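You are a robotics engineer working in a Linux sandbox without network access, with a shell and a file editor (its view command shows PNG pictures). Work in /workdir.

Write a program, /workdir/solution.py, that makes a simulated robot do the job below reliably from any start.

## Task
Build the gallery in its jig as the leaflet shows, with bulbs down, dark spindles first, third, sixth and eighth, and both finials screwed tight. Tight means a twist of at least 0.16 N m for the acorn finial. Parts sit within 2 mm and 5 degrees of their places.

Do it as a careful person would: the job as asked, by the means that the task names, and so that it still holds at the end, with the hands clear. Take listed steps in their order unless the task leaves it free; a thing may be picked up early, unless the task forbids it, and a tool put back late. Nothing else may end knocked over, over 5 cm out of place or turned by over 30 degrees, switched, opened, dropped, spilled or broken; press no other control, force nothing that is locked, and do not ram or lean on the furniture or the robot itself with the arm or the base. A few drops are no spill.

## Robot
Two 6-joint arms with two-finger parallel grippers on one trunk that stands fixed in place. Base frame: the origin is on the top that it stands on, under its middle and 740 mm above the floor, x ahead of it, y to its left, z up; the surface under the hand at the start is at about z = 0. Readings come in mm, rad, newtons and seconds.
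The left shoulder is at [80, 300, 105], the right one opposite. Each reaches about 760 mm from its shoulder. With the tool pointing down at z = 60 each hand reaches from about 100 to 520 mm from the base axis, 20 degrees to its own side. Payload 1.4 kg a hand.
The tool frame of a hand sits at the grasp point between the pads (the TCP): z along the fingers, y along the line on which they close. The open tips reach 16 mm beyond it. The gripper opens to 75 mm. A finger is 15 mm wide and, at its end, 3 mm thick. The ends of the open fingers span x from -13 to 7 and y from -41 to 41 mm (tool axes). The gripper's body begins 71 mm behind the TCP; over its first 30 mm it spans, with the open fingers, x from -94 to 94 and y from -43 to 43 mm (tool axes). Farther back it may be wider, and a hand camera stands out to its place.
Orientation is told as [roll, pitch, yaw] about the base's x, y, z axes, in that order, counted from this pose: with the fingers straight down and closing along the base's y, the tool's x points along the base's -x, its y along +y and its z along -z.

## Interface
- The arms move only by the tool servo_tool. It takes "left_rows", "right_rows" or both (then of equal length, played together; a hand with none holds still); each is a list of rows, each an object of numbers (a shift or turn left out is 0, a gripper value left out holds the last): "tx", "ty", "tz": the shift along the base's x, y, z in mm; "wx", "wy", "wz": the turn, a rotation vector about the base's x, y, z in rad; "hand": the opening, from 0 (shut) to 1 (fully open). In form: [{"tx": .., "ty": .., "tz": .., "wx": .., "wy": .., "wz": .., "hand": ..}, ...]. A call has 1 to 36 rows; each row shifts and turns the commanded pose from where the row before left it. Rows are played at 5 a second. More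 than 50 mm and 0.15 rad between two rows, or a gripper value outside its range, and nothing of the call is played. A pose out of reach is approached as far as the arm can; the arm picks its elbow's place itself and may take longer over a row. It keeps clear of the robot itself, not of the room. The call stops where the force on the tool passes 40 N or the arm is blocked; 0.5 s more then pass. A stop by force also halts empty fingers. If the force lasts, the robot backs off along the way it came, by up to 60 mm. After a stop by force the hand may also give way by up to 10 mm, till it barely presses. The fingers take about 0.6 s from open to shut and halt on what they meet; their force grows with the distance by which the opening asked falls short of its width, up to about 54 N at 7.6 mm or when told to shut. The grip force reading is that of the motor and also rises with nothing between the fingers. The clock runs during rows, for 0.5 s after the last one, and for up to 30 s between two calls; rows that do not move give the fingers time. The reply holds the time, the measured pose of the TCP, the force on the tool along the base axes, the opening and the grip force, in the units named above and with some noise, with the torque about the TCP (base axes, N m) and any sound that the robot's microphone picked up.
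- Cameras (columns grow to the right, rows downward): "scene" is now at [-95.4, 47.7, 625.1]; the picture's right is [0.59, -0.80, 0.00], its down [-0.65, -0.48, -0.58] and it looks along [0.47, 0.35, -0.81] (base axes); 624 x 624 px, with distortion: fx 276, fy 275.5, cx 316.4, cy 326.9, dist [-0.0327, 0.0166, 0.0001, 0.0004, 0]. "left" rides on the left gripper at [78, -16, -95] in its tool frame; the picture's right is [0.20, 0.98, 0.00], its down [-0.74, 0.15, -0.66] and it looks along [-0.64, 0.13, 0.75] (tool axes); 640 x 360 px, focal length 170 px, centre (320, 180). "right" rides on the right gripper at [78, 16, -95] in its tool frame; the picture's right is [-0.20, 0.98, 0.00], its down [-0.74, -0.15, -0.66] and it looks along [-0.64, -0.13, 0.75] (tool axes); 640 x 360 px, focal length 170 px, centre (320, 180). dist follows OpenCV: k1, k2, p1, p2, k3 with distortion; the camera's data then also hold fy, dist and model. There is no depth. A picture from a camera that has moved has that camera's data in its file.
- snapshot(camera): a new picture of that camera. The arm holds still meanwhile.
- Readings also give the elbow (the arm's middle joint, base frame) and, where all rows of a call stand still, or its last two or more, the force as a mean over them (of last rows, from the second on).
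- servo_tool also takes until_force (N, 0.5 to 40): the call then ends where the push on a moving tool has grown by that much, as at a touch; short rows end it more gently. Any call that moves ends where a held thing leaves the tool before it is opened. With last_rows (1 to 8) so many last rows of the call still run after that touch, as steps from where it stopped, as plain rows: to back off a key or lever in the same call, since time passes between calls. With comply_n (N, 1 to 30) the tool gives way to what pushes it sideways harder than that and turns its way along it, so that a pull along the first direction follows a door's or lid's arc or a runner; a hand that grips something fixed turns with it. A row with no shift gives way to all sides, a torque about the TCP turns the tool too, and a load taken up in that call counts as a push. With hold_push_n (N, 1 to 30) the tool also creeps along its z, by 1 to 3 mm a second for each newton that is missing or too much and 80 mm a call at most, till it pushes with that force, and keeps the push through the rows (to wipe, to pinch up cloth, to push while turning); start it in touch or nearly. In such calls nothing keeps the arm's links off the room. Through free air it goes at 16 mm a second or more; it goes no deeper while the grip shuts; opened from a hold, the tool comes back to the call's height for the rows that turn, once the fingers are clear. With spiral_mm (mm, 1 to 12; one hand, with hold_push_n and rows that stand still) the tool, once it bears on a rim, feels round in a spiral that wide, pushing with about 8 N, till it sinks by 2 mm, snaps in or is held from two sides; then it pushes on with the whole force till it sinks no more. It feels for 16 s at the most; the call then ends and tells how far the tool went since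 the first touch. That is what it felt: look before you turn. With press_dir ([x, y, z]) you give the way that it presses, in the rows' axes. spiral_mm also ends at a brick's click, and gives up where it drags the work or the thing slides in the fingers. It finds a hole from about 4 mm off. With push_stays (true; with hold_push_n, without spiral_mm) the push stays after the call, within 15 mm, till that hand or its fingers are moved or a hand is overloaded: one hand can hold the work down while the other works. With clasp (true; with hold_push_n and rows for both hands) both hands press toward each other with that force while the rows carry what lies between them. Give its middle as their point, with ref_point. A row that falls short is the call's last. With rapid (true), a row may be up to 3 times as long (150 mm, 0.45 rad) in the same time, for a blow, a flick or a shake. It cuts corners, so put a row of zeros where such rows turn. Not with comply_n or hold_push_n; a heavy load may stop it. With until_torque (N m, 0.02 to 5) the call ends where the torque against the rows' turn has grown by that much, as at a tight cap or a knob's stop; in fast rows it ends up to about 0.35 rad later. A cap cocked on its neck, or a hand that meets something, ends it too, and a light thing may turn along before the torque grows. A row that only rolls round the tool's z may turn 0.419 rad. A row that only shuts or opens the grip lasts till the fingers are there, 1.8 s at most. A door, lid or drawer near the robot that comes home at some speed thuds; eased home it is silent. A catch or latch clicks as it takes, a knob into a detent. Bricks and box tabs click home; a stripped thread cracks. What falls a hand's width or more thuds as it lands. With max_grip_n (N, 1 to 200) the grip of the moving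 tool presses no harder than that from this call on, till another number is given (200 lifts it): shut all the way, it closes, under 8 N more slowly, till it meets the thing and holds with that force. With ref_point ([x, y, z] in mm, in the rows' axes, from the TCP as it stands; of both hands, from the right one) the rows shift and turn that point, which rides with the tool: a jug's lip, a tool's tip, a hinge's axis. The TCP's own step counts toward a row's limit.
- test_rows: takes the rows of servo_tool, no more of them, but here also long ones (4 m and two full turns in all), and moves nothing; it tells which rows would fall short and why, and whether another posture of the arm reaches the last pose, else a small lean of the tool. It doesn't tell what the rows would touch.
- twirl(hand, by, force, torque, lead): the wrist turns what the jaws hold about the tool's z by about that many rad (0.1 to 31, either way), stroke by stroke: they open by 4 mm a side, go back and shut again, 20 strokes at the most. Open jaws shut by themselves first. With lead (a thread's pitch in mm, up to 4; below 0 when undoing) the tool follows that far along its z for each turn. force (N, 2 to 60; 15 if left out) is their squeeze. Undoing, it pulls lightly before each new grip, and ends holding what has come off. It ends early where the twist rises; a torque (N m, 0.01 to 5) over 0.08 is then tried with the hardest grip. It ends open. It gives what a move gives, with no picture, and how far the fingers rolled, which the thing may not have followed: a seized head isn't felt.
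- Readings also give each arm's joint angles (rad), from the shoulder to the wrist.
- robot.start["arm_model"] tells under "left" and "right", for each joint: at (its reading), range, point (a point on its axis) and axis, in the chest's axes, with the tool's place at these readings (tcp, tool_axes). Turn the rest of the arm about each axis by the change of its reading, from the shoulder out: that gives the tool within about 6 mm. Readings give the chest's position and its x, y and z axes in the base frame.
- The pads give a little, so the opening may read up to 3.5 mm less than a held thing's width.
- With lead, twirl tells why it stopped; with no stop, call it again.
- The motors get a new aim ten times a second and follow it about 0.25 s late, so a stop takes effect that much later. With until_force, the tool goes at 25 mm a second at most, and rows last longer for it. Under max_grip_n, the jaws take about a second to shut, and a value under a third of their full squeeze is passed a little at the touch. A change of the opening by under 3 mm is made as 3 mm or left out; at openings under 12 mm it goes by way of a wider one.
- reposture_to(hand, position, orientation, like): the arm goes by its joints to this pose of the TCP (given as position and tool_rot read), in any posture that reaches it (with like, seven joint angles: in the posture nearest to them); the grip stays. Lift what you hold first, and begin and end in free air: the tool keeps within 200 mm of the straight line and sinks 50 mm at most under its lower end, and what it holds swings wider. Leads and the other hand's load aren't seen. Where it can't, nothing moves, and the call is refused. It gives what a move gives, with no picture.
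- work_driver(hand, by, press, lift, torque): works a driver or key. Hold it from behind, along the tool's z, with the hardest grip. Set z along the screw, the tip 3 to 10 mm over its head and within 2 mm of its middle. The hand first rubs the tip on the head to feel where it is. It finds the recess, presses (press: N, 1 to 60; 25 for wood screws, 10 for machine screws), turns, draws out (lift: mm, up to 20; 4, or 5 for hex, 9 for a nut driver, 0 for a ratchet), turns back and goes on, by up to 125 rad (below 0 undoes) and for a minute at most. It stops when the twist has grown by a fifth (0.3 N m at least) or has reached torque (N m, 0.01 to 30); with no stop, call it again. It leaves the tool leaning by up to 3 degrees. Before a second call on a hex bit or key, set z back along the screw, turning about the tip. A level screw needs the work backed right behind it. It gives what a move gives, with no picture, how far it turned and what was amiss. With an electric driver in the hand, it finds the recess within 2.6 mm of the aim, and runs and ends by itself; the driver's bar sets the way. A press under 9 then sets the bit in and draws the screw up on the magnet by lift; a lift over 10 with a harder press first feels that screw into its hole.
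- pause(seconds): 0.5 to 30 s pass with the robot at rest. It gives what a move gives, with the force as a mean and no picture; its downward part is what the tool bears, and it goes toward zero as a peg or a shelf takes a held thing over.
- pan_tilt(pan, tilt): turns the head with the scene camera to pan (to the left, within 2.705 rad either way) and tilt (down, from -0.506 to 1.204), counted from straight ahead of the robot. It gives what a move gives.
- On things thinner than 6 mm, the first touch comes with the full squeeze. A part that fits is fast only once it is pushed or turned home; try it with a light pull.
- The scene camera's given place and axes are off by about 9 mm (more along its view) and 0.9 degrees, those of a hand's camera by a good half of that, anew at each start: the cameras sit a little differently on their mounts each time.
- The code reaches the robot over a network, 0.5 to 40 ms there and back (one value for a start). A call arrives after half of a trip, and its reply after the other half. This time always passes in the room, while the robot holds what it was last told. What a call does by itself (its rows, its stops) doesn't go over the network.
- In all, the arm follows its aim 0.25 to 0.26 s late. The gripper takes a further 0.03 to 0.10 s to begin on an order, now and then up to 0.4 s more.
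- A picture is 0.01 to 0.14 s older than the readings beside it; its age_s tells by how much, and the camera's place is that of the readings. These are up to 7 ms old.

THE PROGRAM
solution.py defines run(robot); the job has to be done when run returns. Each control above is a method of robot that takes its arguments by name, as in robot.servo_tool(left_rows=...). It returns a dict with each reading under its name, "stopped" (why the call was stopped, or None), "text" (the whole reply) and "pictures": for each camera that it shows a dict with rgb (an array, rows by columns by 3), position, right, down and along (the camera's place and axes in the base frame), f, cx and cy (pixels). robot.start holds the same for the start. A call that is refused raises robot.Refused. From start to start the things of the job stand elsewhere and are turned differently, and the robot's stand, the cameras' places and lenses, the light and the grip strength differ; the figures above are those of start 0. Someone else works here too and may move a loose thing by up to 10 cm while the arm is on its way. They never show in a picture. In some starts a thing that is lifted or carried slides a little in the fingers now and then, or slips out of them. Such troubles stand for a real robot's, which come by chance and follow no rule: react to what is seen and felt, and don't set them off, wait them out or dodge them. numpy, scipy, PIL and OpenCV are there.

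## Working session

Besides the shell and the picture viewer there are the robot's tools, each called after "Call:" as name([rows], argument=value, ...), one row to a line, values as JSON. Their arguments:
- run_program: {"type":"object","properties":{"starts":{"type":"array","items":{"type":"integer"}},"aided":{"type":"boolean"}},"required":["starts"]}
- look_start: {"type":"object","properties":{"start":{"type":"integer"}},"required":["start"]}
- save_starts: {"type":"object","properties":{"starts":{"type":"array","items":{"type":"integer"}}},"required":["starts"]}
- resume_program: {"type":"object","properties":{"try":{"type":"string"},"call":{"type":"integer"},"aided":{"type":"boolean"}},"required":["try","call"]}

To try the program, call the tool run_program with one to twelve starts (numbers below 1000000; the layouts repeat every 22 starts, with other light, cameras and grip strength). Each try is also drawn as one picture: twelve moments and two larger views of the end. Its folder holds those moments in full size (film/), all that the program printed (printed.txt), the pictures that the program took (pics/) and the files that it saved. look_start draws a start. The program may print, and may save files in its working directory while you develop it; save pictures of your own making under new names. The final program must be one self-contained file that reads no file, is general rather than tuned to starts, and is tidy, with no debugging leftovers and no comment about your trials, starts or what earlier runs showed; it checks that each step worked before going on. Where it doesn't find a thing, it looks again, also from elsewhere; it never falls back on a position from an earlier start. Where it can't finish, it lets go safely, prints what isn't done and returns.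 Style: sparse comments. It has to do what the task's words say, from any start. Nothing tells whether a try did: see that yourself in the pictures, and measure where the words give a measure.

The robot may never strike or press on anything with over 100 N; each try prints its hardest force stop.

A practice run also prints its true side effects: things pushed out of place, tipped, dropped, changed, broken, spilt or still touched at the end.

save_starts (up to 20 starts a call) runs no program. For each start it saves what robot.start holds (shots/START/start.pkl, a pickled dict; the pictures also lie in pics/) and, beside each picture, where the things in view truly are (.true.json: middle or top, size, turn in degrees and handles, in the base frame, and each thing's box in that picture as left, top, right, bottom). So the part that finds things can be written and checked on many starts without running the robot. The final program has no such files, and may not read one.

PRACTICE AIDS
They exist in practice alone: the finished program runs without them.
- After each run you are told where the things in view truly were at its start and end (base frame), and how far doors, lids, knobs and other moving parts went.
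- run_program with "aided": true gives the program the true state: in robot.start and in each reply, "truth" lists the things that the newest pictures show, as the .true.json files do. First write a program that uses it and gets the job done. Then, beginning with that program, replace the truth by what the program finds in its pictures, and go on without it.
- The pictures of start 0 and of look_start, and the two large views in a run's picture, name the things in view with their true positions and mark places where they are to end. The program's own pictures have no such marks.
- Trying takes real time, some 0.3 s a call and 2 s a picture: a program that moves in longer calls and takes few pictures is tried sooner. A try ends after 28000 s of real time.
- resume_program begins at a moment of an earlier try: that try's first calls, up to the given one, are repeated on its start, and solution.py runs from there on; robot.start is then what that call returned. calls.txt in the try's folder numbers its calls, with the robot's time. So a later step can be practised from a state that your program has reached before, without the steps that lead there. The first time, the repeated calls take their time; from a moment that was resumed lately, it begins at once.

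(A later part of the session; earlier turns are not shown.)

View /workdir/runs/027_start46/film.png

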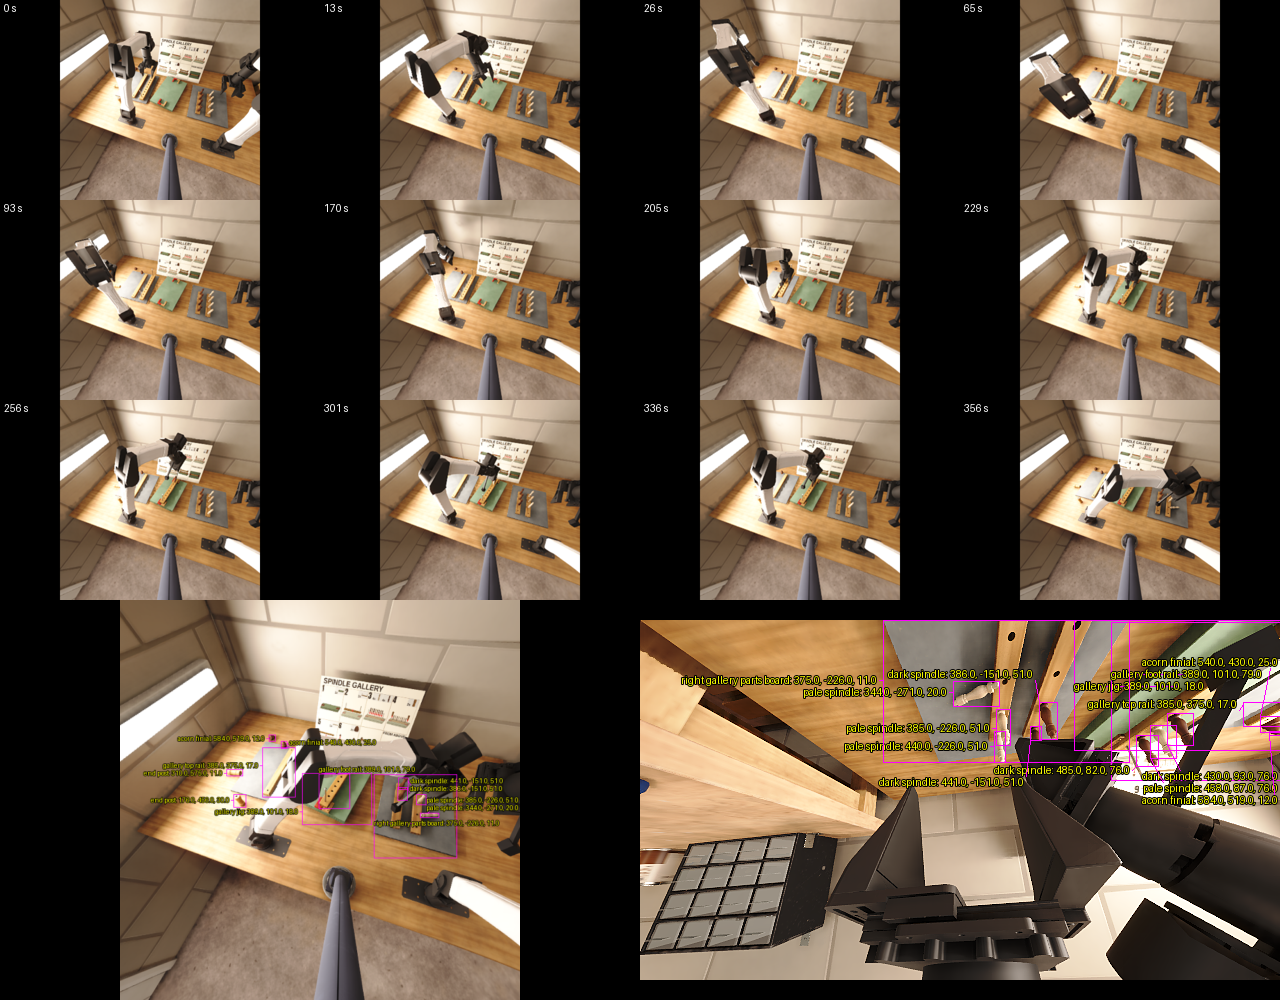

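```bash
cd /workdir; wc -l src/*.py dev/*.py; cat src/a_geometry.py src/b_kinematics.py
```

```text
   242 src/a_geometry.py
   117 src/b_kinematics.py
   194 src/c_vision.py
   233 src/d_world.py
   124 src/e_arm.py
   153 src/f_planner.py
   153 src/g_search.py
   174 src/h_scout.py
   305 src/i_hands.py
   190 src/j_builder.py
    11 src/z_run.py
    44 dev/ba0.py
    19 dev/base0.py
     5 dev/build.py
    18 dev/col.py
    19 dev/cover.py
    14 dev/dbg1.py
    25 dev/det.py
    17 dev/det2.py
    31 dev/det3.py
    29 dev/det4.py
    16 dev/det5.py
    28 dev/det6.py
    24 dev/devlib.py
     2 dev/ed.py
    31 dev/err0.py
    37 dev/err1.py
    21 dev/exp1.py
    13 dev/exp10.py
    13 dev/exp11.py
    12 dev/exp12.py
    17 dev/exp2.py
    23 dev/exp3.py
    19 dev/exp4.py
    27 dev/exp5.py
    27 dev/exp6.py
    23 dev/exp7.py
    14 dev/exp8.py
    20 dev/exp9.py
   120 dev/exp_base.py
    66 dev/fing0.py
    24 dev/full.py
    53 dev/geo0.py
    80 dev/kin0.py
    10 dev/leaf.py
    17 dev/maps.py
    83 dev/mock.py
    19 dev/mont.py
    23 dev/off1.py
    29 dev/replay.py
   132 dev/vis0.py
    13 dev/zoom.py
  3153 total
"""Builds the spindle gallery in its jig. Lengths are in mm, angles in rad."""
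from contextlib import suppress
from functools import lru_cache
from itertools import product

import cv2
import numpy as np

EYE = np.eye(3)
X, Y, Z = EYE


# ---------------------------------------------------------------- poses

def dot(a, b):
    return np.einsum('...i,...i', a, b)


def norm(v):
    return np.sqrt(dot(v, v))


def unit(v):
    return v / np.maximum(norm(v), 1e-9)[..., None]


def turn(w):
    return cv2.Rodrigues(np.array(w, float))[0]


def pose(p=(0, 0, 0), R=EYE):
    T = np.eye(4)
    T[:3, :3], T[:3, 3] = R, p
    return T


def spin(w):
    return pose(R=turn(w))


def flat(x, y, z, yaw=0.0):
    return pose((x, y, z), turn(Z * yaw))


def inv(T):
    return pose(-T[:3, 3] @ T[:3, :3], T[:3, :3].T)


def carry(T, points):
    return np.asarray(points, float) @ T[:3, :3].T + T[:3, 3]


def shifted(T, by):
    return pose(T[:3, 3] + by, T[:3, :3])


def nudged(T, twist):
    return pose(T[:3, 3] + twist[:3], turn(twist[3:]) @ T[:3, :3])


def about(point, w):
    R = turn(w)
    return pose(point - R @ point, R)


def gap(A, B):
    """The twist that nudges A to B."""
    return np.r_[B[:3, 3] - A[:3, 3], cv2.Rodrigues(B[:3, :3] @ A[:3, :3].T)[0].ravel()]


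def lever(r):
    """Moves a twist to a point that lies r away."""
    M = np.eye(6)
    M[:3, 3:] = [[0, r[2], -r[1]], [-r[2], 0, r[0]], [r[1], -r[0], 0]]
    return M


def both(R):
    return np.kron(np.eye(2), R)


def swing(a, b):
    """The shortest turn from direction a to direction b."""
    c = np.cross(a, b)
    return turn(unit(c) * np.arctan2(norm(c), np.dot(a, b)))


def lean(T):
    return np.arccos(np.clip(T[2, 2], -1, 1))


def heading(v):
    return np.arctan2(v[1], v[0])


# ---------------------------------------------------------------- shapes

class Shape:
    """Boxes and turned profiles, with the edges that a camera sees of them."""
    RIM, HOLE, CREASE, UNSEEN = range(4)
    WEIGHT = np.array([1, 1, 0.35, 0], np.float32)

    def __init__(self, boxes=(), blocks=(), lathes=(), holes=(), lines=(), drums=(), bulk=(), step=6.0):
        self.boxes = [np.array(b, float) for b in (*boxes, *blocks)]
        self.lathes = [(x * X + y * Y, np.array(profile, float)) for x, y, profile in lathes]
        self.step, marks, bands = step, [], []
        for box, i, a, b in product(self.boxes[:len(boxes)], range(3), (0, 1), (0, 1)):
            j, k = (i + 1) % 3, (i + 2) % 3
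            ends = box.copy()
            ends[:, j], ends[:, k] = box[a, j], box[b, k]
            marks += self.line(*ends, EYE[j] * (2 * a - 1), EYE[k] * (2 * b - 1))
        for line in lines:
            marks += self.line(*np.array(line, float))
        for x, y, z, r, up in holes:
            marks += self.ring(np.array([x, y, z]), r, (0, up), (0, up), self.HOLE)
        for centre, profile in self.lathes:
            steps = np.diff(profile, axis=0)
            normals = unit(steps[:, ::-1] * [1, -1])
            for i, n in enumerate(normals):
                bend = np.linalg.det(normals[i - 1:i + 1]) if i else 0
                if bend > 0.3:
                    kind = self.CREASE if bend > 0.85 else self.UNSEEN
                    marks += self.ring(centre + Z * profile[i, 1], profile[i, 0], normals[i - 1], n, kind)
                count = int(np.ceil(norm(steps[i]) / 3)) if n[0] > 0.2 else 0
                bands += [[*centre[:2], *(profile[i] + steps[i] * (k + 0.5) / count), *n] for k in range(count)]
        self.marks, self.bands = np.array(marks).reshape(-1, 13), np.array(bands).reshape(-1, 6)
        self.solids = np.array([[*b.mean(0), *(b[1] - b[0]) / 2, 0] for b in self.boxes + list(np.array(bulk))]
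                               + [[x, y, (lo + hi) / 2, r, r, (hi - lo) / 2, 1] for x, y, r, lo, hi in drums])
        rounds = [(x, y, z, r) for x, y, r, lo, hi in drums for z in np.linspace(lo, hi, int((hi - lo) / 10) + 2)]
        self.cloud = np.array([m[:3] for m in marks] + [
            (x + r * np.cos(a), y + r * np.sin(a), z) for x, y, z, r in rounds for a in np.arange(6) * np.pi / 3])
        self.count = int(np.where(self.marks[:, 12] == self.UNSEEN, 0.4, 1).sum()) + 2 * len(bands)
        self.middle = (self.cloud.min(0) + self.cloud.max(0)) / 2
        self.radius = norm(self.cloud - self.middle).max()

    def line(self, p, q, a, b):
        length = norm(q - p)
        count = int(max(1, min(length, 9 * np.sqrt(length)) / self.step))
        return [[*(p + (q - p) * (k + 0.5) / count), *unit(q - p), *a, *b, self.CREASE] for k in range(count)]

    def ring(self, centre, r, a, b, kind):
        count = int(np.clip(r * 2.2, 10, 24))
        sense = a[1] if kind == self.HOLE else 1
        spokes = [turn(Z * (k + 0.5) * 2 * np.pi / count)[:, 0] for k in range(count)]
        return [[*(centre + r * e), *np.cross(Z, e) * sense, *(a[0] * e + a[1] * Z), *(b[0] * e + b[1] * Z), kind]
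                for e in spokes]

    def edges(self, eye, every=1):
        """For one eye or many: edge points, the normals of their sight planes, and their kinds."""
        eye, marks = eye[..., None, :], self.marks[::every].astype(eye.dtype)
        points, tangent, a, b = np.split(marks[:, :12], 4, axis=1)
        sight, rim = unit(eye - points), marks[:, 12] != self.HOLE
        fa, fb, normal = dot(sight, a), dot(sight, b), unit(np.cross(tangent, sight))
        normal[rim & (dot(normal, a + b) < 0)] *= -1
        kind = np.where(np.minimum(fa, fb) > 0, marks[:, 12].astype(int), self.RIM)
        kind[np.maximum(fa, fb) < np.where(rim, 0.08, 0.25)] = self.UNSEEN
        out = [(points + 0 * sight, normal, kind)]
        x, y, r, z, nr, nz = self.bands[::every].astype(eye.dtype).T
        ex, ey, ez = eye[..., 0] - x, eye[..., 1] - y, eye[..., 2] - z
        c = (nr * r - nz * ez) / (nr * np.hypot(ex, ey) + 1e-9)
        for side in (-1, 1):
            f = np.arctan2(ey, ex) + side * np.arccos(np.clip(c, -1, 1))
            u, v = np.cos(f), np.sin(f)
            out.append((np.stack([x + r * u, y + r * v, z + 0 * f], -1), np.stack([nr * u, nr * v, nz + 0 * f], -1),
                        np.where(np.abs(c) < 0.95, self.RIM, self.UNSEEN)))
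        return [np.concatenate(part, eye.ndim - 2) for part in zip(*out)]

    def hides(self, eye, points, grow=-0.25):
        far, ray = norm(points - eye) - 0.5, unit(points - eye)
        ray[np.abs(ray) < 1e-9] = 1e-9
        hidden = np.zeros(len(points), bool)
        for lo, hi in self.boxes:
            a, b = (lo - grow - eye) / ray, (hi + grow - eye) / ray
            enter, leave = np.minimum(a, b).max(1), np.maximum(a, b).min(1)
            hidden |= (enter < leave) & (enter < far) & (leave > 0)
        for centre, profile in self.lathes:
            e, level = eye - centre, ray[:, 0] ** 2 + ray[:, 1] ** 2
            mid = -(ray[:, :2] @ e[:2]) / level
            half = np.sqrt(np.maximum(((profile[:, 0].max() + grow) ** 2 - e[:2] @ e[:2]) / level + mid ** 2, 0))
            a, b = (profile[0, 1] - grow - e[2]) / ray[:, 2], (profile[-1, 1] + grow - e[2]) / ray[:, 2]
            enter = np.maximum(np.maximum(mid - half, np.minimum(a, b)), 0)
            leave = np.minimum(np.minimum(mid + half, np.maximum(a, b)), far)
            i = np.nonzero(enter < leave)[0]
            if len(i):
                depth = enter[i, None] + (leave - enter)[i, None] * np.linspace(0.02, 0.98, 14)
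                p = e + depth[..., None] * ray[i, None]
                wall = np.interp(p[..., 2], profile[1:-1, 1], profile[1:-1, 0]) + grow
                hidden[i] |= (norm(p[..., :2]) < wall).any(1)
        return hidden


JIG_TOP, BOARD_TOP, RACK_TOP = 26.0, 9.0, 21.0
FOOT_HIGH, TOP_HIGH, POST_HIGH, ROD_HIGH, TENON = 20.0, 16.0, 60.0, 106.0, 9.0
HOLES = (np.arange(8) - 3.5) * 28
RODS = (-127.0, 127.0)
RACK_HOLES = list(product((-100, -45, 10, 65), (0, 75)))


def slab(x, y, lo, hi):
    return (-x, -y, lo), (x, y, hi)


def jig_shape():
    top, inner, outer, tip, end, back = 34.5, 18.4, 31.3, 109.5, 145.5, 158.5
    blocks, lines = [], []
    for s, t in product((-1, 1), (-1, 1)):
        for a, b in (((tip, inner), (back, outer)), ((end, 0), (back, inner))):
            blocks.append(np.sort([(s * a[0], t * a[1], JIG_TOP), (s * b[0], t * b[1], top)], axis=0))
        path = np.array([(end, 0), (end, inner), (tip, inner), (tip, outer), (back, outer), (back, 0)]) * [s, t]
        for a, b, n in zip(path, path[1:], (-s * X, -t * Y, -s * X, t * Y, s * X)):
            lines += [((*a, top), (*b, top), n, Z), ((*a, JIG_TOP), (*b, JIG_TOP), n, -Z)]
    return Shape(boxes=[slab(back, 100, 0, JIG_TOP)], blocks=blocks, lines=lines)


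def leaflet_shape():
    corners = np.array([(-210, -96, 2), (210, -96, 2), (210, 42, 264), (-210, 42, 264)], float)
    face = unit(np.cross(X, corners[2] - corners[1]))
    lines = [(a, b, face, 0.1 * unit(np.cross(b - a, face)) - face) for a, b in zip(corners, np.roll(corners, -1, 0))]
    return Shape(lines=lines, bulk=[((-212, 23 * k - 98, 0), (212, 96, 44 * k + 46)) for k in range(6)], step=9)


BOARD = slab(164.7, 144.7, 0, BOARD_TOP)
ROD = [(0, 20), (2.7, 20), (2.7, 105.5), (0, 105.5)]
SPINDLE = [(0, 0), (3.9, 0), (3.9, 9), (7.3, 9.01), (7.3, 13.8), (4.4, 17.8), (8.1, 23.6), (8.1, 31.6), (6.4, 42),
           (4.7, 49), (6.2, 54.5), (6.9, 58.7), (6.9, 68.9), (3.9, 68.91), (3.9, 77.3), (0, 77.3)]
POST = [(0, 0), (11.7, 0), (11.7, 12.4), (9.3, 15), (9.7, 30), (9.3, 45), (11.7, 47.6), (11.7, 59.8), (0, 59.8)]
FINIAL = [(0, 0), (12, 0), (13.7, 1.8), (13.7, 13.6), (10.8, 15.3), (11.3, 19), (9.7, 24), (6, 28.3), (0, 31.7)]
SHAPES = {
    'jig': jig_shape(),
    'leaflet': leaflet_shape(),
    'board': Shape(boxes=[BOARD], step=9),
    'stand': Shape(boxes=[BOARD] + [((-124.6, y - 16, BOARD_TOP), (90, y + 16, RACK_TOP)) for y in (0, 75)], step=8),
    'foot rail': Shape(boxes=[slab(144.9, 17.6, 0, 19.7)], lathes=[(x, 0, ROD) for x in RODS],
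                       holes=[(x, 0, FOOT_HIGH, 4.1, 1) for x in HOLES], drums=[(x, 0, 3, 20, ROD_HIGH) for x in RODS]),
    'top rail': Shape(boxes=[slab(144.7, 14.4, 0, 15.7)], holes=[(x, 0, TOP_HIGH, 3, 1) for x in RODS]),
    'spindle': Shape(lathes=[(0, 0, SPINDLE)], drums=[(0, 0, 4.2, 0, 78), (0, 0, 7.3, 9, 69), (0, 0, 8.5, 22, 38)]),
    'post': Shape(lathes=[(0, 0, POST)], holes=[(0, 0, POST_HIGH, 3, 1), (0, 0, 0, 3, -1)], drums=[(0, 0, 12, 0, 60)]),
    'finial': Shape(lathes=[(0, 0, FINIAL)], holes=[(0, 0, 0, 3, -1)],
                    drums=[(0, 0, 14, 0, 15), (0, 0, 11.5, 15, 24), (0, 0, 7, 24, 32)]),
}


# ---------------------------------------------------------------- arm geometry

LOW = np.array([-2.583, -1.535, 0.4, -1.535, 0.035, -2.059])
HIGH = np.array([3.019, 2.059, 3.054, 1.535, 3.106, 2.059])
SHOULDER, UPPER, FORE, CRANK, WRIST = np.array([20.0, 0, 105]), 264.0, 245.0, 60.0, 74.0
TOOL = np.array([44.0, 0, 166.3])
MASSES = np.array([1.47, 0.98, 0.47, 0.4, 0.7])
DOWN = np.diag([-1.0, 1, -1])

# A finger's corners in the tool frame, y counted outward from its gripping face.
FINGER_TIP = np.array([(3.6, -0.6, 16), (6.0, 2.5, 16), (-2.2, 0, 16), (-2.2, 3, 16), (-16.8, 0.2, 0.5), (-16.8, 5, 0.5),
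                       (6.5, 7.5, -12.8), (6.5, 1, -12.8), (-28.4, 1, -12.8), (-28.4, 7.5, -12.8)])
FINGER_ROOT = np.vstack([FINGER_TIP[-4:], [(6.6, 23.5, -51), (6.5, 3.2, -51), (8, 25, -72), (8, 3, -72),
                                           (-69.7, 3.8, -60), (-69.7, 24, -60)]])
FINGER_FRONT = np.array([(6.04, 2.53, 15.87), (6.5, 7.48, -12.75), (6.65, 23.5, -51)])
FINGER_BACK = np.array([(-2.23, 0.03, 16), (-16.8, 0.22, 0.47), (-51, 2.5, -38.8)])
FINGER_INNER = np.array([(3.58, -0.58, 15.86), (6.46, 3.16, -51)])
PALM = np.array(list(product((-94, 8), (-48, 48), (-60, -125))), float)
FULL_OPEN = 75.0


def base_of(side):
    return np.array([60.0, 300 * side, 0])


def chain(q, side):
    """The tool's pose, and a point and a direction on each joint's axis."""
    R = turn(Z * -side * q[0])
    points, axes = [base_of(side)], [Z * -side]
    for link, angle in zip((SHOULDER, UPPER * Z, FORE * Z - CRANK * X), q[1:4]):
        points.append(points[-1] + R @ link)
        axes.append(R[:, 1])
        R = R @ turn(Y * angle)
    points += [points[-1] + WRIST * R[:, 2]] * 2
    axes.append(-side * R[:, 0])
    R = R @ turn(X * -side * (q[4] - np.pi / 2))
    axes.append(-side * R[:, 2])
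    R = R @ turn(Z * -side * q[5])
    return pose(points[-1] + R @ TOOL, R), np.array(points), np.array(axes)


def joints(T, side):
    """Joint angles for a tool pose; a pose too far away takes the elbow beyond its limit."""
    w = T[:3, 3] - T[:3, :3] @ TOOL - base_of(side)
    M = turn(Z * -heading(w)) @ T[:3, :3]
    pitch, yaw = np.arctan2(M[0, 2], M[2, 2]), np.arcsin(np.clip(-M[1, 2], -1, 1))
    pitch = (pitch + 1) % (2 * np.pi) - 1
    N = turn(X * -yaw) @ turn(Y * -pitch) @ M
    x = np.hypot(w[0], w[1]) - SHOULDER[0] - WRIST * np.sin(pitch)
    z = w[2] - SHOULDER[2] - WRIST * np.cos(pitch)
    fore = np.hypot(FORE, CRANK)
    c = (x * x + z * z - UPPER ** 2 - fore ** 2) / (2 * UPPER * fore)
    bend = np.arccos(np.clip(c, -1, 0.987))
    q1 = np.arctan2(x, z) - np.arctan2(fore * np.sin(bend), UPPER + fore * np.cos(bend))
    q2, beyond = bend + np.arctan2(CRANK, FORE), max(np.hypot(x, z) - 514.6, 0) / 100
    return np.array([-side * heading(w), q1, q2 - beyond, pitch - q1 - q2, np.pi / 2 - side * yaw, -side * heading(N[:, 0])])


def outward(T, side):
    """The level direction from the arm's base to its wrist."""
    return unit((T[:3, 3] - T[:3, :3] @ TOOL - base_of(side)) * [1, 1, 0])


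def leeway(q):
    return min((q - LOW).min(), (HIGH - q).min())


def gravity(T, points, axes):
    """The torque of the arm's own weight on each joint, in N m."""
    centres = np.vstack([(points[1:4] + points[2:5]) / 2, points[4] + 20 * T[:3, 2], carry(T, (-40, 0, -85))])
    out = np.zeros(6)
    for j in range(1, 6):
        arm = MASSES[j - 1:] @ (centres[j - 1:] - points[j])
        out[j] = 9.81e-3 * (axes[j, 1] * arm[0] - axes[j, 0] * arm[1])
    return out


def lens_mount(side):
    axes = np.array([(0.2033 * side, 0.9791, 0), (-0.7385, 0.1532 * side, -0.6566), (-0.6428, 0.1336 * side, 0.7543)])
    u, _, v = np.linalg.svd(axes.T)
    return pose((77.88, -16.12 * side, -94.85), u @ v)


def on_finger(points, sign, width):
    return (points + Y * width / 2) * [1, sign, 1]


@lru_cache(None)
def hand_balls(side, width):
    """Balls (x, y, z, radius) in the tool frame that cover the fingers and the body."""
    finger = []
    for z in (14.5, 11, 7, 3, -2, -7, -13, -20, -28, -37, -47, -58):
        thick = np.interp(-z, (-16, 12.8, 51), (3, 7.5, 23.5))
        back = np.interp(-z, (-16, -0.5, 60), (-5, -18, -70)) + thick / 2
        front = 7 - thick / 2
        finger += [(x, thick / 2, z, thick * 0.55) for x in np.linspace(back, front, int((front - back) / thick * 1.3) + 2)]
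    finger = np.array(finger)
    fingers = np.vstack([np.c_[on_finger(finger[:, :3], sign, width), finger[:, 3]] for sign in (-1, 1)])
    body = [(x, y, z, 17) for x in np.linspace(-80, -5, 5) for y in (-32, -11, 11, 32) for z in (-76, -98)]
    body += [(78, -16 * side, -97, 23), (50, -10 * side, -108, 18), (25, -5 * side, -112, 18)]
    body += [(-44, 0, z, 38) for z in (-125, -150, -175)]
    return fingers, np.array(body, float)


def elbow_room(T, points, side):
    """How far the hand keeps from its own upper arm."""
    balls = np.vstack(hand_balls(side, round(FULL_OPEN)))
    v, along = carry(T, balls[:, :3]) - points[1], unit(points[2] - points[1])
    return (norm(v - np.outer(np.clip(v @ along, 0, UPPER), along)) - balls[:, 3]).min() - 56


def arm_balls(points, axes, side):
    links = [points[k] + (points[k + 1] - points[k]) * f for k in (2, 3) for f in (0, 0.25, 0.5, 0.75)]
    motor = [points[4] + side * axes[4] * d for d in (35, 65)]
    return np.array(links + motor), np.array([45] * 8 + [36] * 2)
```

```bash
cd /workdir; cat src/d_world.py src/e_arm.py
```

```text
# ---------------------------------------------------------------- what is known of arms and things

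SEEN = 0.6


def doubt(xy, z, tilt, yaw):
    return np.diag(np.array([xy, xy, z, tilt, tilt, yaw]) ** 2)


class Thing:
    """A part. T is its pose in the base frame, or in the tool frame of the arm that holds it."""

    def __init__(self, kind):
        self.kind, self.shape, self.T = kind, SHAPES[kind], None
        self.arm = self.index = self.on = self.last_seen = None
        self.match = self.share = self.sunk = 0

    def correct(self, d):
        if self.T is not None:
            self.T = nudged(self.T, d)

    @property
    def place(self):
        return self.T if self.arm is None else self.arm.tool @ self.T

    @property
    def middle(self):
        return carry(self.place, self.shape.middle)

    @property
    def base(self):
        return self if self.on is None else self.on.base

    def lose(self):
        self.last_seen, self.T, self.arm, self.on, self.sunk = self.middle, None, None, None, 0


class Body:
    """How an arm truly stands for its readings: base, zeros, sag, play, slack and camera mount."""
    BASE, ZERO, SAG, PLAY, SLACK, MOUNT = (slice(k, k + 6) for k in range(0, 36, 6))
    SLACK_SIZE = 0.002

    def __init__(self, side):
        self.side, self.mount, self.q, self.sense = side, lens_mount(side), np.zeros(6), np.zeros(6)
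        self.index, self.errors = None, np.zeros(36)
        self.errors[self.SAG] = [0, 0.0007, 0.0014, 0.003, 0.015, 0.01]

    def prior(self):
        free = float(self.side < 0)
        return np.diag(np.r_[8 * free + 0.01, 8 * free + 0.01, 4, 0.012, 0.02, 1e-5, 0.03 * free + 1e-5, [0.025] * 5,
                             1e-5, 0.0005, 0.0008, 0.003, 0.012, 0.015, 0.002, [0.0007] * 5, [self.SLACK_SIZE] * 6,
                             3.5, 3.5, 3.5, 0.007, 0.007, 0.007] ** 2)

    def correct(self, d):
        self.errors = self.errors + d

    def stand(self):
        """The true pose of the frame in which the arm is read."""
        origin = base_of(self.side)
        return nudged(pose(origin), self.errors[self.BASE]) @ pose(-origin)

    def offsets(self, load):
        e = self.errors
        return e[self.ZERO] + e[self.SAG] * load + e[self.PLAY] * self.sense + e[self.SLACK]

    def true(self, q):
        """The tool's true pose at these readings, and its twist by the errors."""
        load = gravity(*chain(q + self.errors[self.ZERO], self.side))
        T, points, axes = chain(q + self.offsets(load), self.side)
        J = np.vstack([np.cross(axes, T[:3, 3] - points).T, axes.T])
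        by_base = lever(T[:3, 3] - base_of(self.side))
        return self.stand() @ T, np.hstack([by_base, J, J * load, J * self.sense, J, np.zeros((6, 6))])

    @property
    def tool(self):
        return self.true(self.q)[0]

    def camera(self):
        T, J = self.true(self.q)
        C = T @ nudged(self.mount, self.errors[self.MOUNT])
        J = lever(C[:3, 3] - T[:3, 3]) @ J
        J[:, self.MOUNT] = both(T[:3, :3])
        return C, J

    def aim(self, T):
        """The readings at which the tool truly stands at T."""
        q = joints(inv(self.stand()) @ T, self.side)
        return q - self.offsets(gravity(*chain(q, self.side)))


class World:
    """A Kalman filter over the arms' errors and the things' poses, fed with the edges in the hands' pictures."""

    def __init__(self):
        self.cov, self.owners = np.zeros((0, 0)), []
        self.rng = np.random.default_rng(0)

    @property
    def things(self):
        """The things whose place is known."""
        return [owner for owner in self.owners if isinstance(owner, Thing) and owner.T is not None]

    def enlist(self, owner, cov=np.zeros((6, 6))):
        n = len(self.cov)
        owner.index = slice(n, n + len(cov))
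        self.cov = np.pad(self.cov, (0, len(cov)))
        self.cov[owner.index, owner.index] = cov
        self.owners.append(owner)
        return owner

    def remember(self):
        return self.cov.copy(), [dict(vars(owner)) for owner in self.owners]

    def recall(self, memory):
        self.cov = memory[0].copy()
        for owner, state in zip(self.owners, memory[1]):
            vars(owner).update(state)

    def put(self, thing, T, cov, arm=None, on=None):
        """Gives a thing a new pose, uncertain by cov and by as much as the thing that it sits on."""
        thing.T, thing.arm, thing.on, i = T, arm, on, thing.index
        J = np.zeros((6, len(self.cov)))
        if on is not None:
            J[:, on.index] = lever(T[:3, 3] - on.T[:3, 3])
        rows = J @ self.cov
        self.cov[i], self.cov[:, i] = rows, rows.T
        self.cov[i, i] = rows @ J.T + cov

    def loosen(self, thing, cov):
        self.cov[thing.index, thing.index] += cov

    def fade(self, arm, keep):
        """An arm's slack is drawn anew as it moves."""
        i = arm.index.start + np.arange(36)[Body.SLACK]
        arm.errors = arm.errors.copy()
        arm.errors[Body.SLACK] *= keep
        self.cov[i] *= keep
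        self.cov[:, i] *= keep
        self.cov[i, i] += (1 - keep ** 2) * Body.SLACK_SIZE ** 2

    def correct(self, d):
        for owner in self.owners:
            owner.correct(d[owner.index])

    def sighting(self, view, thing):
        """A thing's edges (for None the fingers'), their flow, and its twist before the camera by the errors."""
        arm = view.arm
        view.T, by_camera = arm.camera()
        tool, by_tool = arm.true(arm.q)
        J = np.zeros((6, len(self.cov)))
        if thing is None:
            T, edges = tool, Edges.of_fingers(view, tool, arm.width)
            J[:, arm.index] = by_tool
        else:
            T = thing.place
            edges = Edges.of(view, thing.shape, T, [(t.shape, t.place) for t in self.things if t is not thing])
            J[:, thing.index] = np.eye(6) if thing.arm is None else both(tool[:3, :3])
            if thing.arm is not None:
                J[:, arm.index] = lever(T[:3, 3] - tool[:3, 3]) @ by_tool
        J[:, arm.index] -= lever(T[:3, 3] - view.eye) @ by_camera
        return edges, view.flow(edges.points, T[:3, 3]), J

    def solve(self, cov, facts, done):
        """The correction still due after the one done, and the new covariance."""
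        info = sum(J.T @ H @ J for J, H, g in facts)
        cov = np.linalg.solve(np.eye(len(cov)) + cov @ info, cov)
        cov = (cov + cov.T) / 2
        return cov @ (sum(J.T @ g for J, H, g in facts) + info @ done) - done, cov

    def polish(self, view, targets, cov, done, reaches):
        """Iterated update from the nearest edges. Returns the correction, the covariance and each target's match."""
        after, matches = cov, {}
        for most in reaches:
            seen = []
            for target in targets:
                edges, flow, J = self.sighting(view, target)
                if len(edges) >= 10:
                    rows = (edges.normal[..., None] * flow).sum(1)
                    reach = np.clip(1.3 + 2 * np.sqrt(dot(rows @ (J @ after @ J.T), rows)), 1.5, most)
                    seen.append((target, edges, J, rows, *view.seek(edges, reach), reach))
            if not seen:
                break
            step = np.zeros(len(cov))
            for k in range(4):
                facts = [(J, *evidence(edges, rows, offset, strength, offset - rows @ (J @ step), reach * (0.5 + 0.5 ** k)))
                         for _, edges, J, rows, offset, strength, reach in seen]
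                step, after = self.solve(cov, facts, done)
            self.correct(step)
            done = done + step
            matches = {target: agreement(edges, strength, offset - rows @ (J @ step))
                       for target, edges, J, rows, offset, strength, _ in seen}
        return done, after, matches

    def absorb(self, view, targets):
        """Takes in what a picture shows of the targets. Returns for each one in view its match and the share in view."""
        arm = view.arm
        blur = np.sqrt(np.diag(self.cov)[arm.index][Body.MOUNT][:3].max())
        view.T = arm.camera()[0]
        view.cover([carry(arm.tool, hull) for hull in arm.hulls()], 2 + int(blur * 1.5))
        sizes = {t: len(self.sighting(view, t)[0]) for t in targets}
        done, cov, matches, good = np.zeros(len(self.cov)), self.cov, {}, []
        for target in sorted((t for t in targets if sizes[t] >= 10), key=lambda t: (t is not None, -sizes[t])):
            edges, flow, J = self.sighting(view, target)
            if len(edges) < 10:
                continue
            C, start = J @ cov @ J.T, np.zeros(len(cov))
            if ((flow @ C) * flow).sum((1, 2)).mean() > 1.5 ** 2:
                start = cov @ J.T @ np.linalg.solve(C + 1e-12 * np.eye(6), view.hunt(edges, flow, C, self.rng))
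                self.correct(start)
            step, after, match = self.polish(view, [target], cov, start, (3, 2))
            matches[target] = match.get(target, 0)
            if matches[target] > (0.72 if start.any() else SEEN):
                good.append(target)
                done, cov = done + step, after
            else:
                self.correct(-step)
        done, self.cov, final = self.polish(view, good, self.cov, done, (1.6, 1.6))
        matches.update(final)
        view.T = arm.camera()[0]
        return {t: (match, sizes[t] / t.shape.count) for t, match in matches.items() if t is not None}

    def review(self, view, targets):
        """Absorbs an earlier picture."""
        arm = view.arm
        now = arm.q, arm.sense, arm.width
        arm.q, arm.sense, arm.width = view.state
        self.fade(arm, 0)
        seen = self.absorb(view, targets)
        self.fade(arm, 0)
        arm.q, arm.sense, arm.width = now
        return seen


# ---------------------------------------------------------------- moving an arm

ALLOWANCE = np.array([4, 4, 4, 0.02, 0.02, 0.025])


class Trouble(Exception):
    """A step did not work."""


class Arm(Body):
    """One arm. Poses given to it are true ones; it sends the readings that lead there."""

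    def __init__(self, robot, world, name):
        super().__init__(1 if name == 'left' else -1)
        self.robot, self.world, self.name, self.held, self.hold = robot, world, name, None, None
        world.enlist(self, self.prior())
        self.read(robot.start)
        self.sent, self.allowance, self.ready = self.reading, np.zeros(6), False

    def read(self, reply):
        roll, pitch, yaw = reply[self.name + '_tool_rot']
        self.reading = pose(reply[self.name + '_position'], turn(Z * yaw) @ turn(Y * pitch) @ turn(X * roll) @ DOWN)
        self.q, self.width = joints(self.reading, self.side), reply[self.name + '_grip_width']
        self.force = np.array(reply.get(self.name + '_mean force', reply[self.name + '_ft_force']))
        self.torque, self.reply = np.array(reply[self.name + '_wrist_torque']), reply

    def hulls(self):
        return [on_finger(part, sign, self.width) for part in (FINGER_TIP, FINGER_ROOT) for sign in (-1, 1)] + [PALM]

    def play(self, poses, width=None, **options):
        """Plays poses of the readings' frame as rows. Returns whether all of them were played."""
        for first in range(0, len(poses), 36):
            rows, moved, last, sense = [], 0.0, self.sent, self.sense
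            for T in poses[first:first + 36]:
                q = joints(T, self.side)
                if leeway(q) < -0.08:
                    raise Trouble('a pose is out of reach')
                if leeway(q) < 0.01:
                    q = np.clip(q, LOW + 0.01, HIGH - 0.01)
                    T = chain(q, self.side)[0]
                rows.append(dict(zip(('tx', 'ty', 'tz', 'wx', 'wy', 'wz'), gap(last, T).tolist())))
                if width is not None:
                    rows[-1]['hand'] = float(min(width / FULL_OPEN, 1))
                step = q - joints(last, self.side)
                last, sense, moved = T, np.clip(sense + step / 0.004, -1, 1), moved + np.abs(step).max()
            try:
                reply = self.robot.servo_tool(**{self.name + '_rows': rows}, **options)
            except self.robot.Refused as refusal:
                raise Trouble(f'a move was refused ({refusal})')
            self.read(reply)
            self.sent, self.sense = last, sense
            self.world.fade(self, 0.99 * np.exp(-moved / 0.5))
            stopped = reply['stopped'] or 'out of reach' in reply['text']
            if stopped:
                self.sent = self.reading
            if self.held is not None and self.width < 4:
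                thing, self.held = self.held, None
                thing.lose()
                raise Trouble(f'the {thing.kind} has slipped out of the fingers')
            if stopped:
                return False
        return True

    def glide(self, goal, step):
        """Poses on the straight way from the last one sent to goal."""
        twist = gap(self.sent, goal)
        count = int(max(norm(twist[:3]) / step, norm(twist[3:]) / min(0.14, step / 150))) + 1
        return [nudged(self.sent, twist * (k + 1) / count) for k in range(count)]

    def go(self, T, step=15, rest=0, **options):
        poses = self.glide(chain(self.aim(T), self.side)[0], step)
        return self.play(poses + poses[-1:] * rest, **options)

    def nudge(self, twist, step=10, rest=0, **options):
        poses = self.glide(nudged(self.sent, np.r_[twist, np.zeros(6 - len(twist))]), step)
        return self.play(poses + poses[-1:] * rest, **options)

    def follow(self, postures, pace=1.0, **options):
        """Moves through these postures, easing in and out."""
        ends = [joints(self.sent, self.side), *postures]
        path = np.vstack([np.linspace(a, b, 12, endpoint=False) for a, b in zip(ends, postures)] + [ends[-1]])
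        probe = [chain(q, self.side)[0] for q in path]
        steps = np.array([gap(a, b) for a, b in zip(probe, probe[1:])])
        rows = np.r_[0, np.cumsum(np.maximum(norm(steps[:, :3]) / 44, norm(steps[:, 3:]) / 0.135) / pace + 1e-9)]
        k = np.arange(int(rows[-1]) + 3)
        done = np.cumsum(np.minimum(np.minimum(k + 1, len(k) - k) / 3, 1))
        return self.play([chain([np.interp(s, rows, angles) for angles in path.T], self.side)[0]
                          for s in done * rows[-1] / done[-1]], **options)

    def eased(self, T, pivot):
        """T, leaning outward about the pivot as far as the wrist needs at that height."""
        for _ in range(5):
            T = about(pivot, np.cross(outward(T, self.side), Z) * max(0, self.aim(T)[3] - HIGH[3] + 0.035)) @ T
        return T

    def steer(self, T, **options):
        """Goes to T with the allowance for the joints' friction, and learns that anew."""
        ok = self.go(nudged(T, self.allowance), **options)
        miss = gap(self.tool, T)
        self.allowance = np.clip(self.allowance + 0.6 * miss, -ALLOWANCE, ALLOWANCE)
        return miss if ok else None

    def grip(self, width):
        self.play([self.sent] * (3 if width else 5), width)

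    def relax(self):
        """In free air: takes up an offset between the poses sent and those reached."""
        self.allowance = np.zeros(6)
        if (np.abs(gap(self.sent, self.reading)) > ALLOWANCE).any():
            self.sent = self.reading

    def snapshot(self):
        view = View(self.robot.snapshot(camera=self.name)['pictures'][self.name], self)
        self.q = view.state[0]
        return view

    def balls(self):
        """Centres and radii of balls that cover the whole arm."""
        T, points, axes = chain(self.q, self.side)
        centres, radii = arm_balls(points, axes, self.side)
        upper, hand = np.linspace(points[1], points[2], 5), carry(T, [(0, 0, -20), (-45, 0, -90), (45, 0, -90), (-44, 0, -150)])
        return np.vstack([centres, upper, hand]), np.r_[radii, [50] * 9]
```

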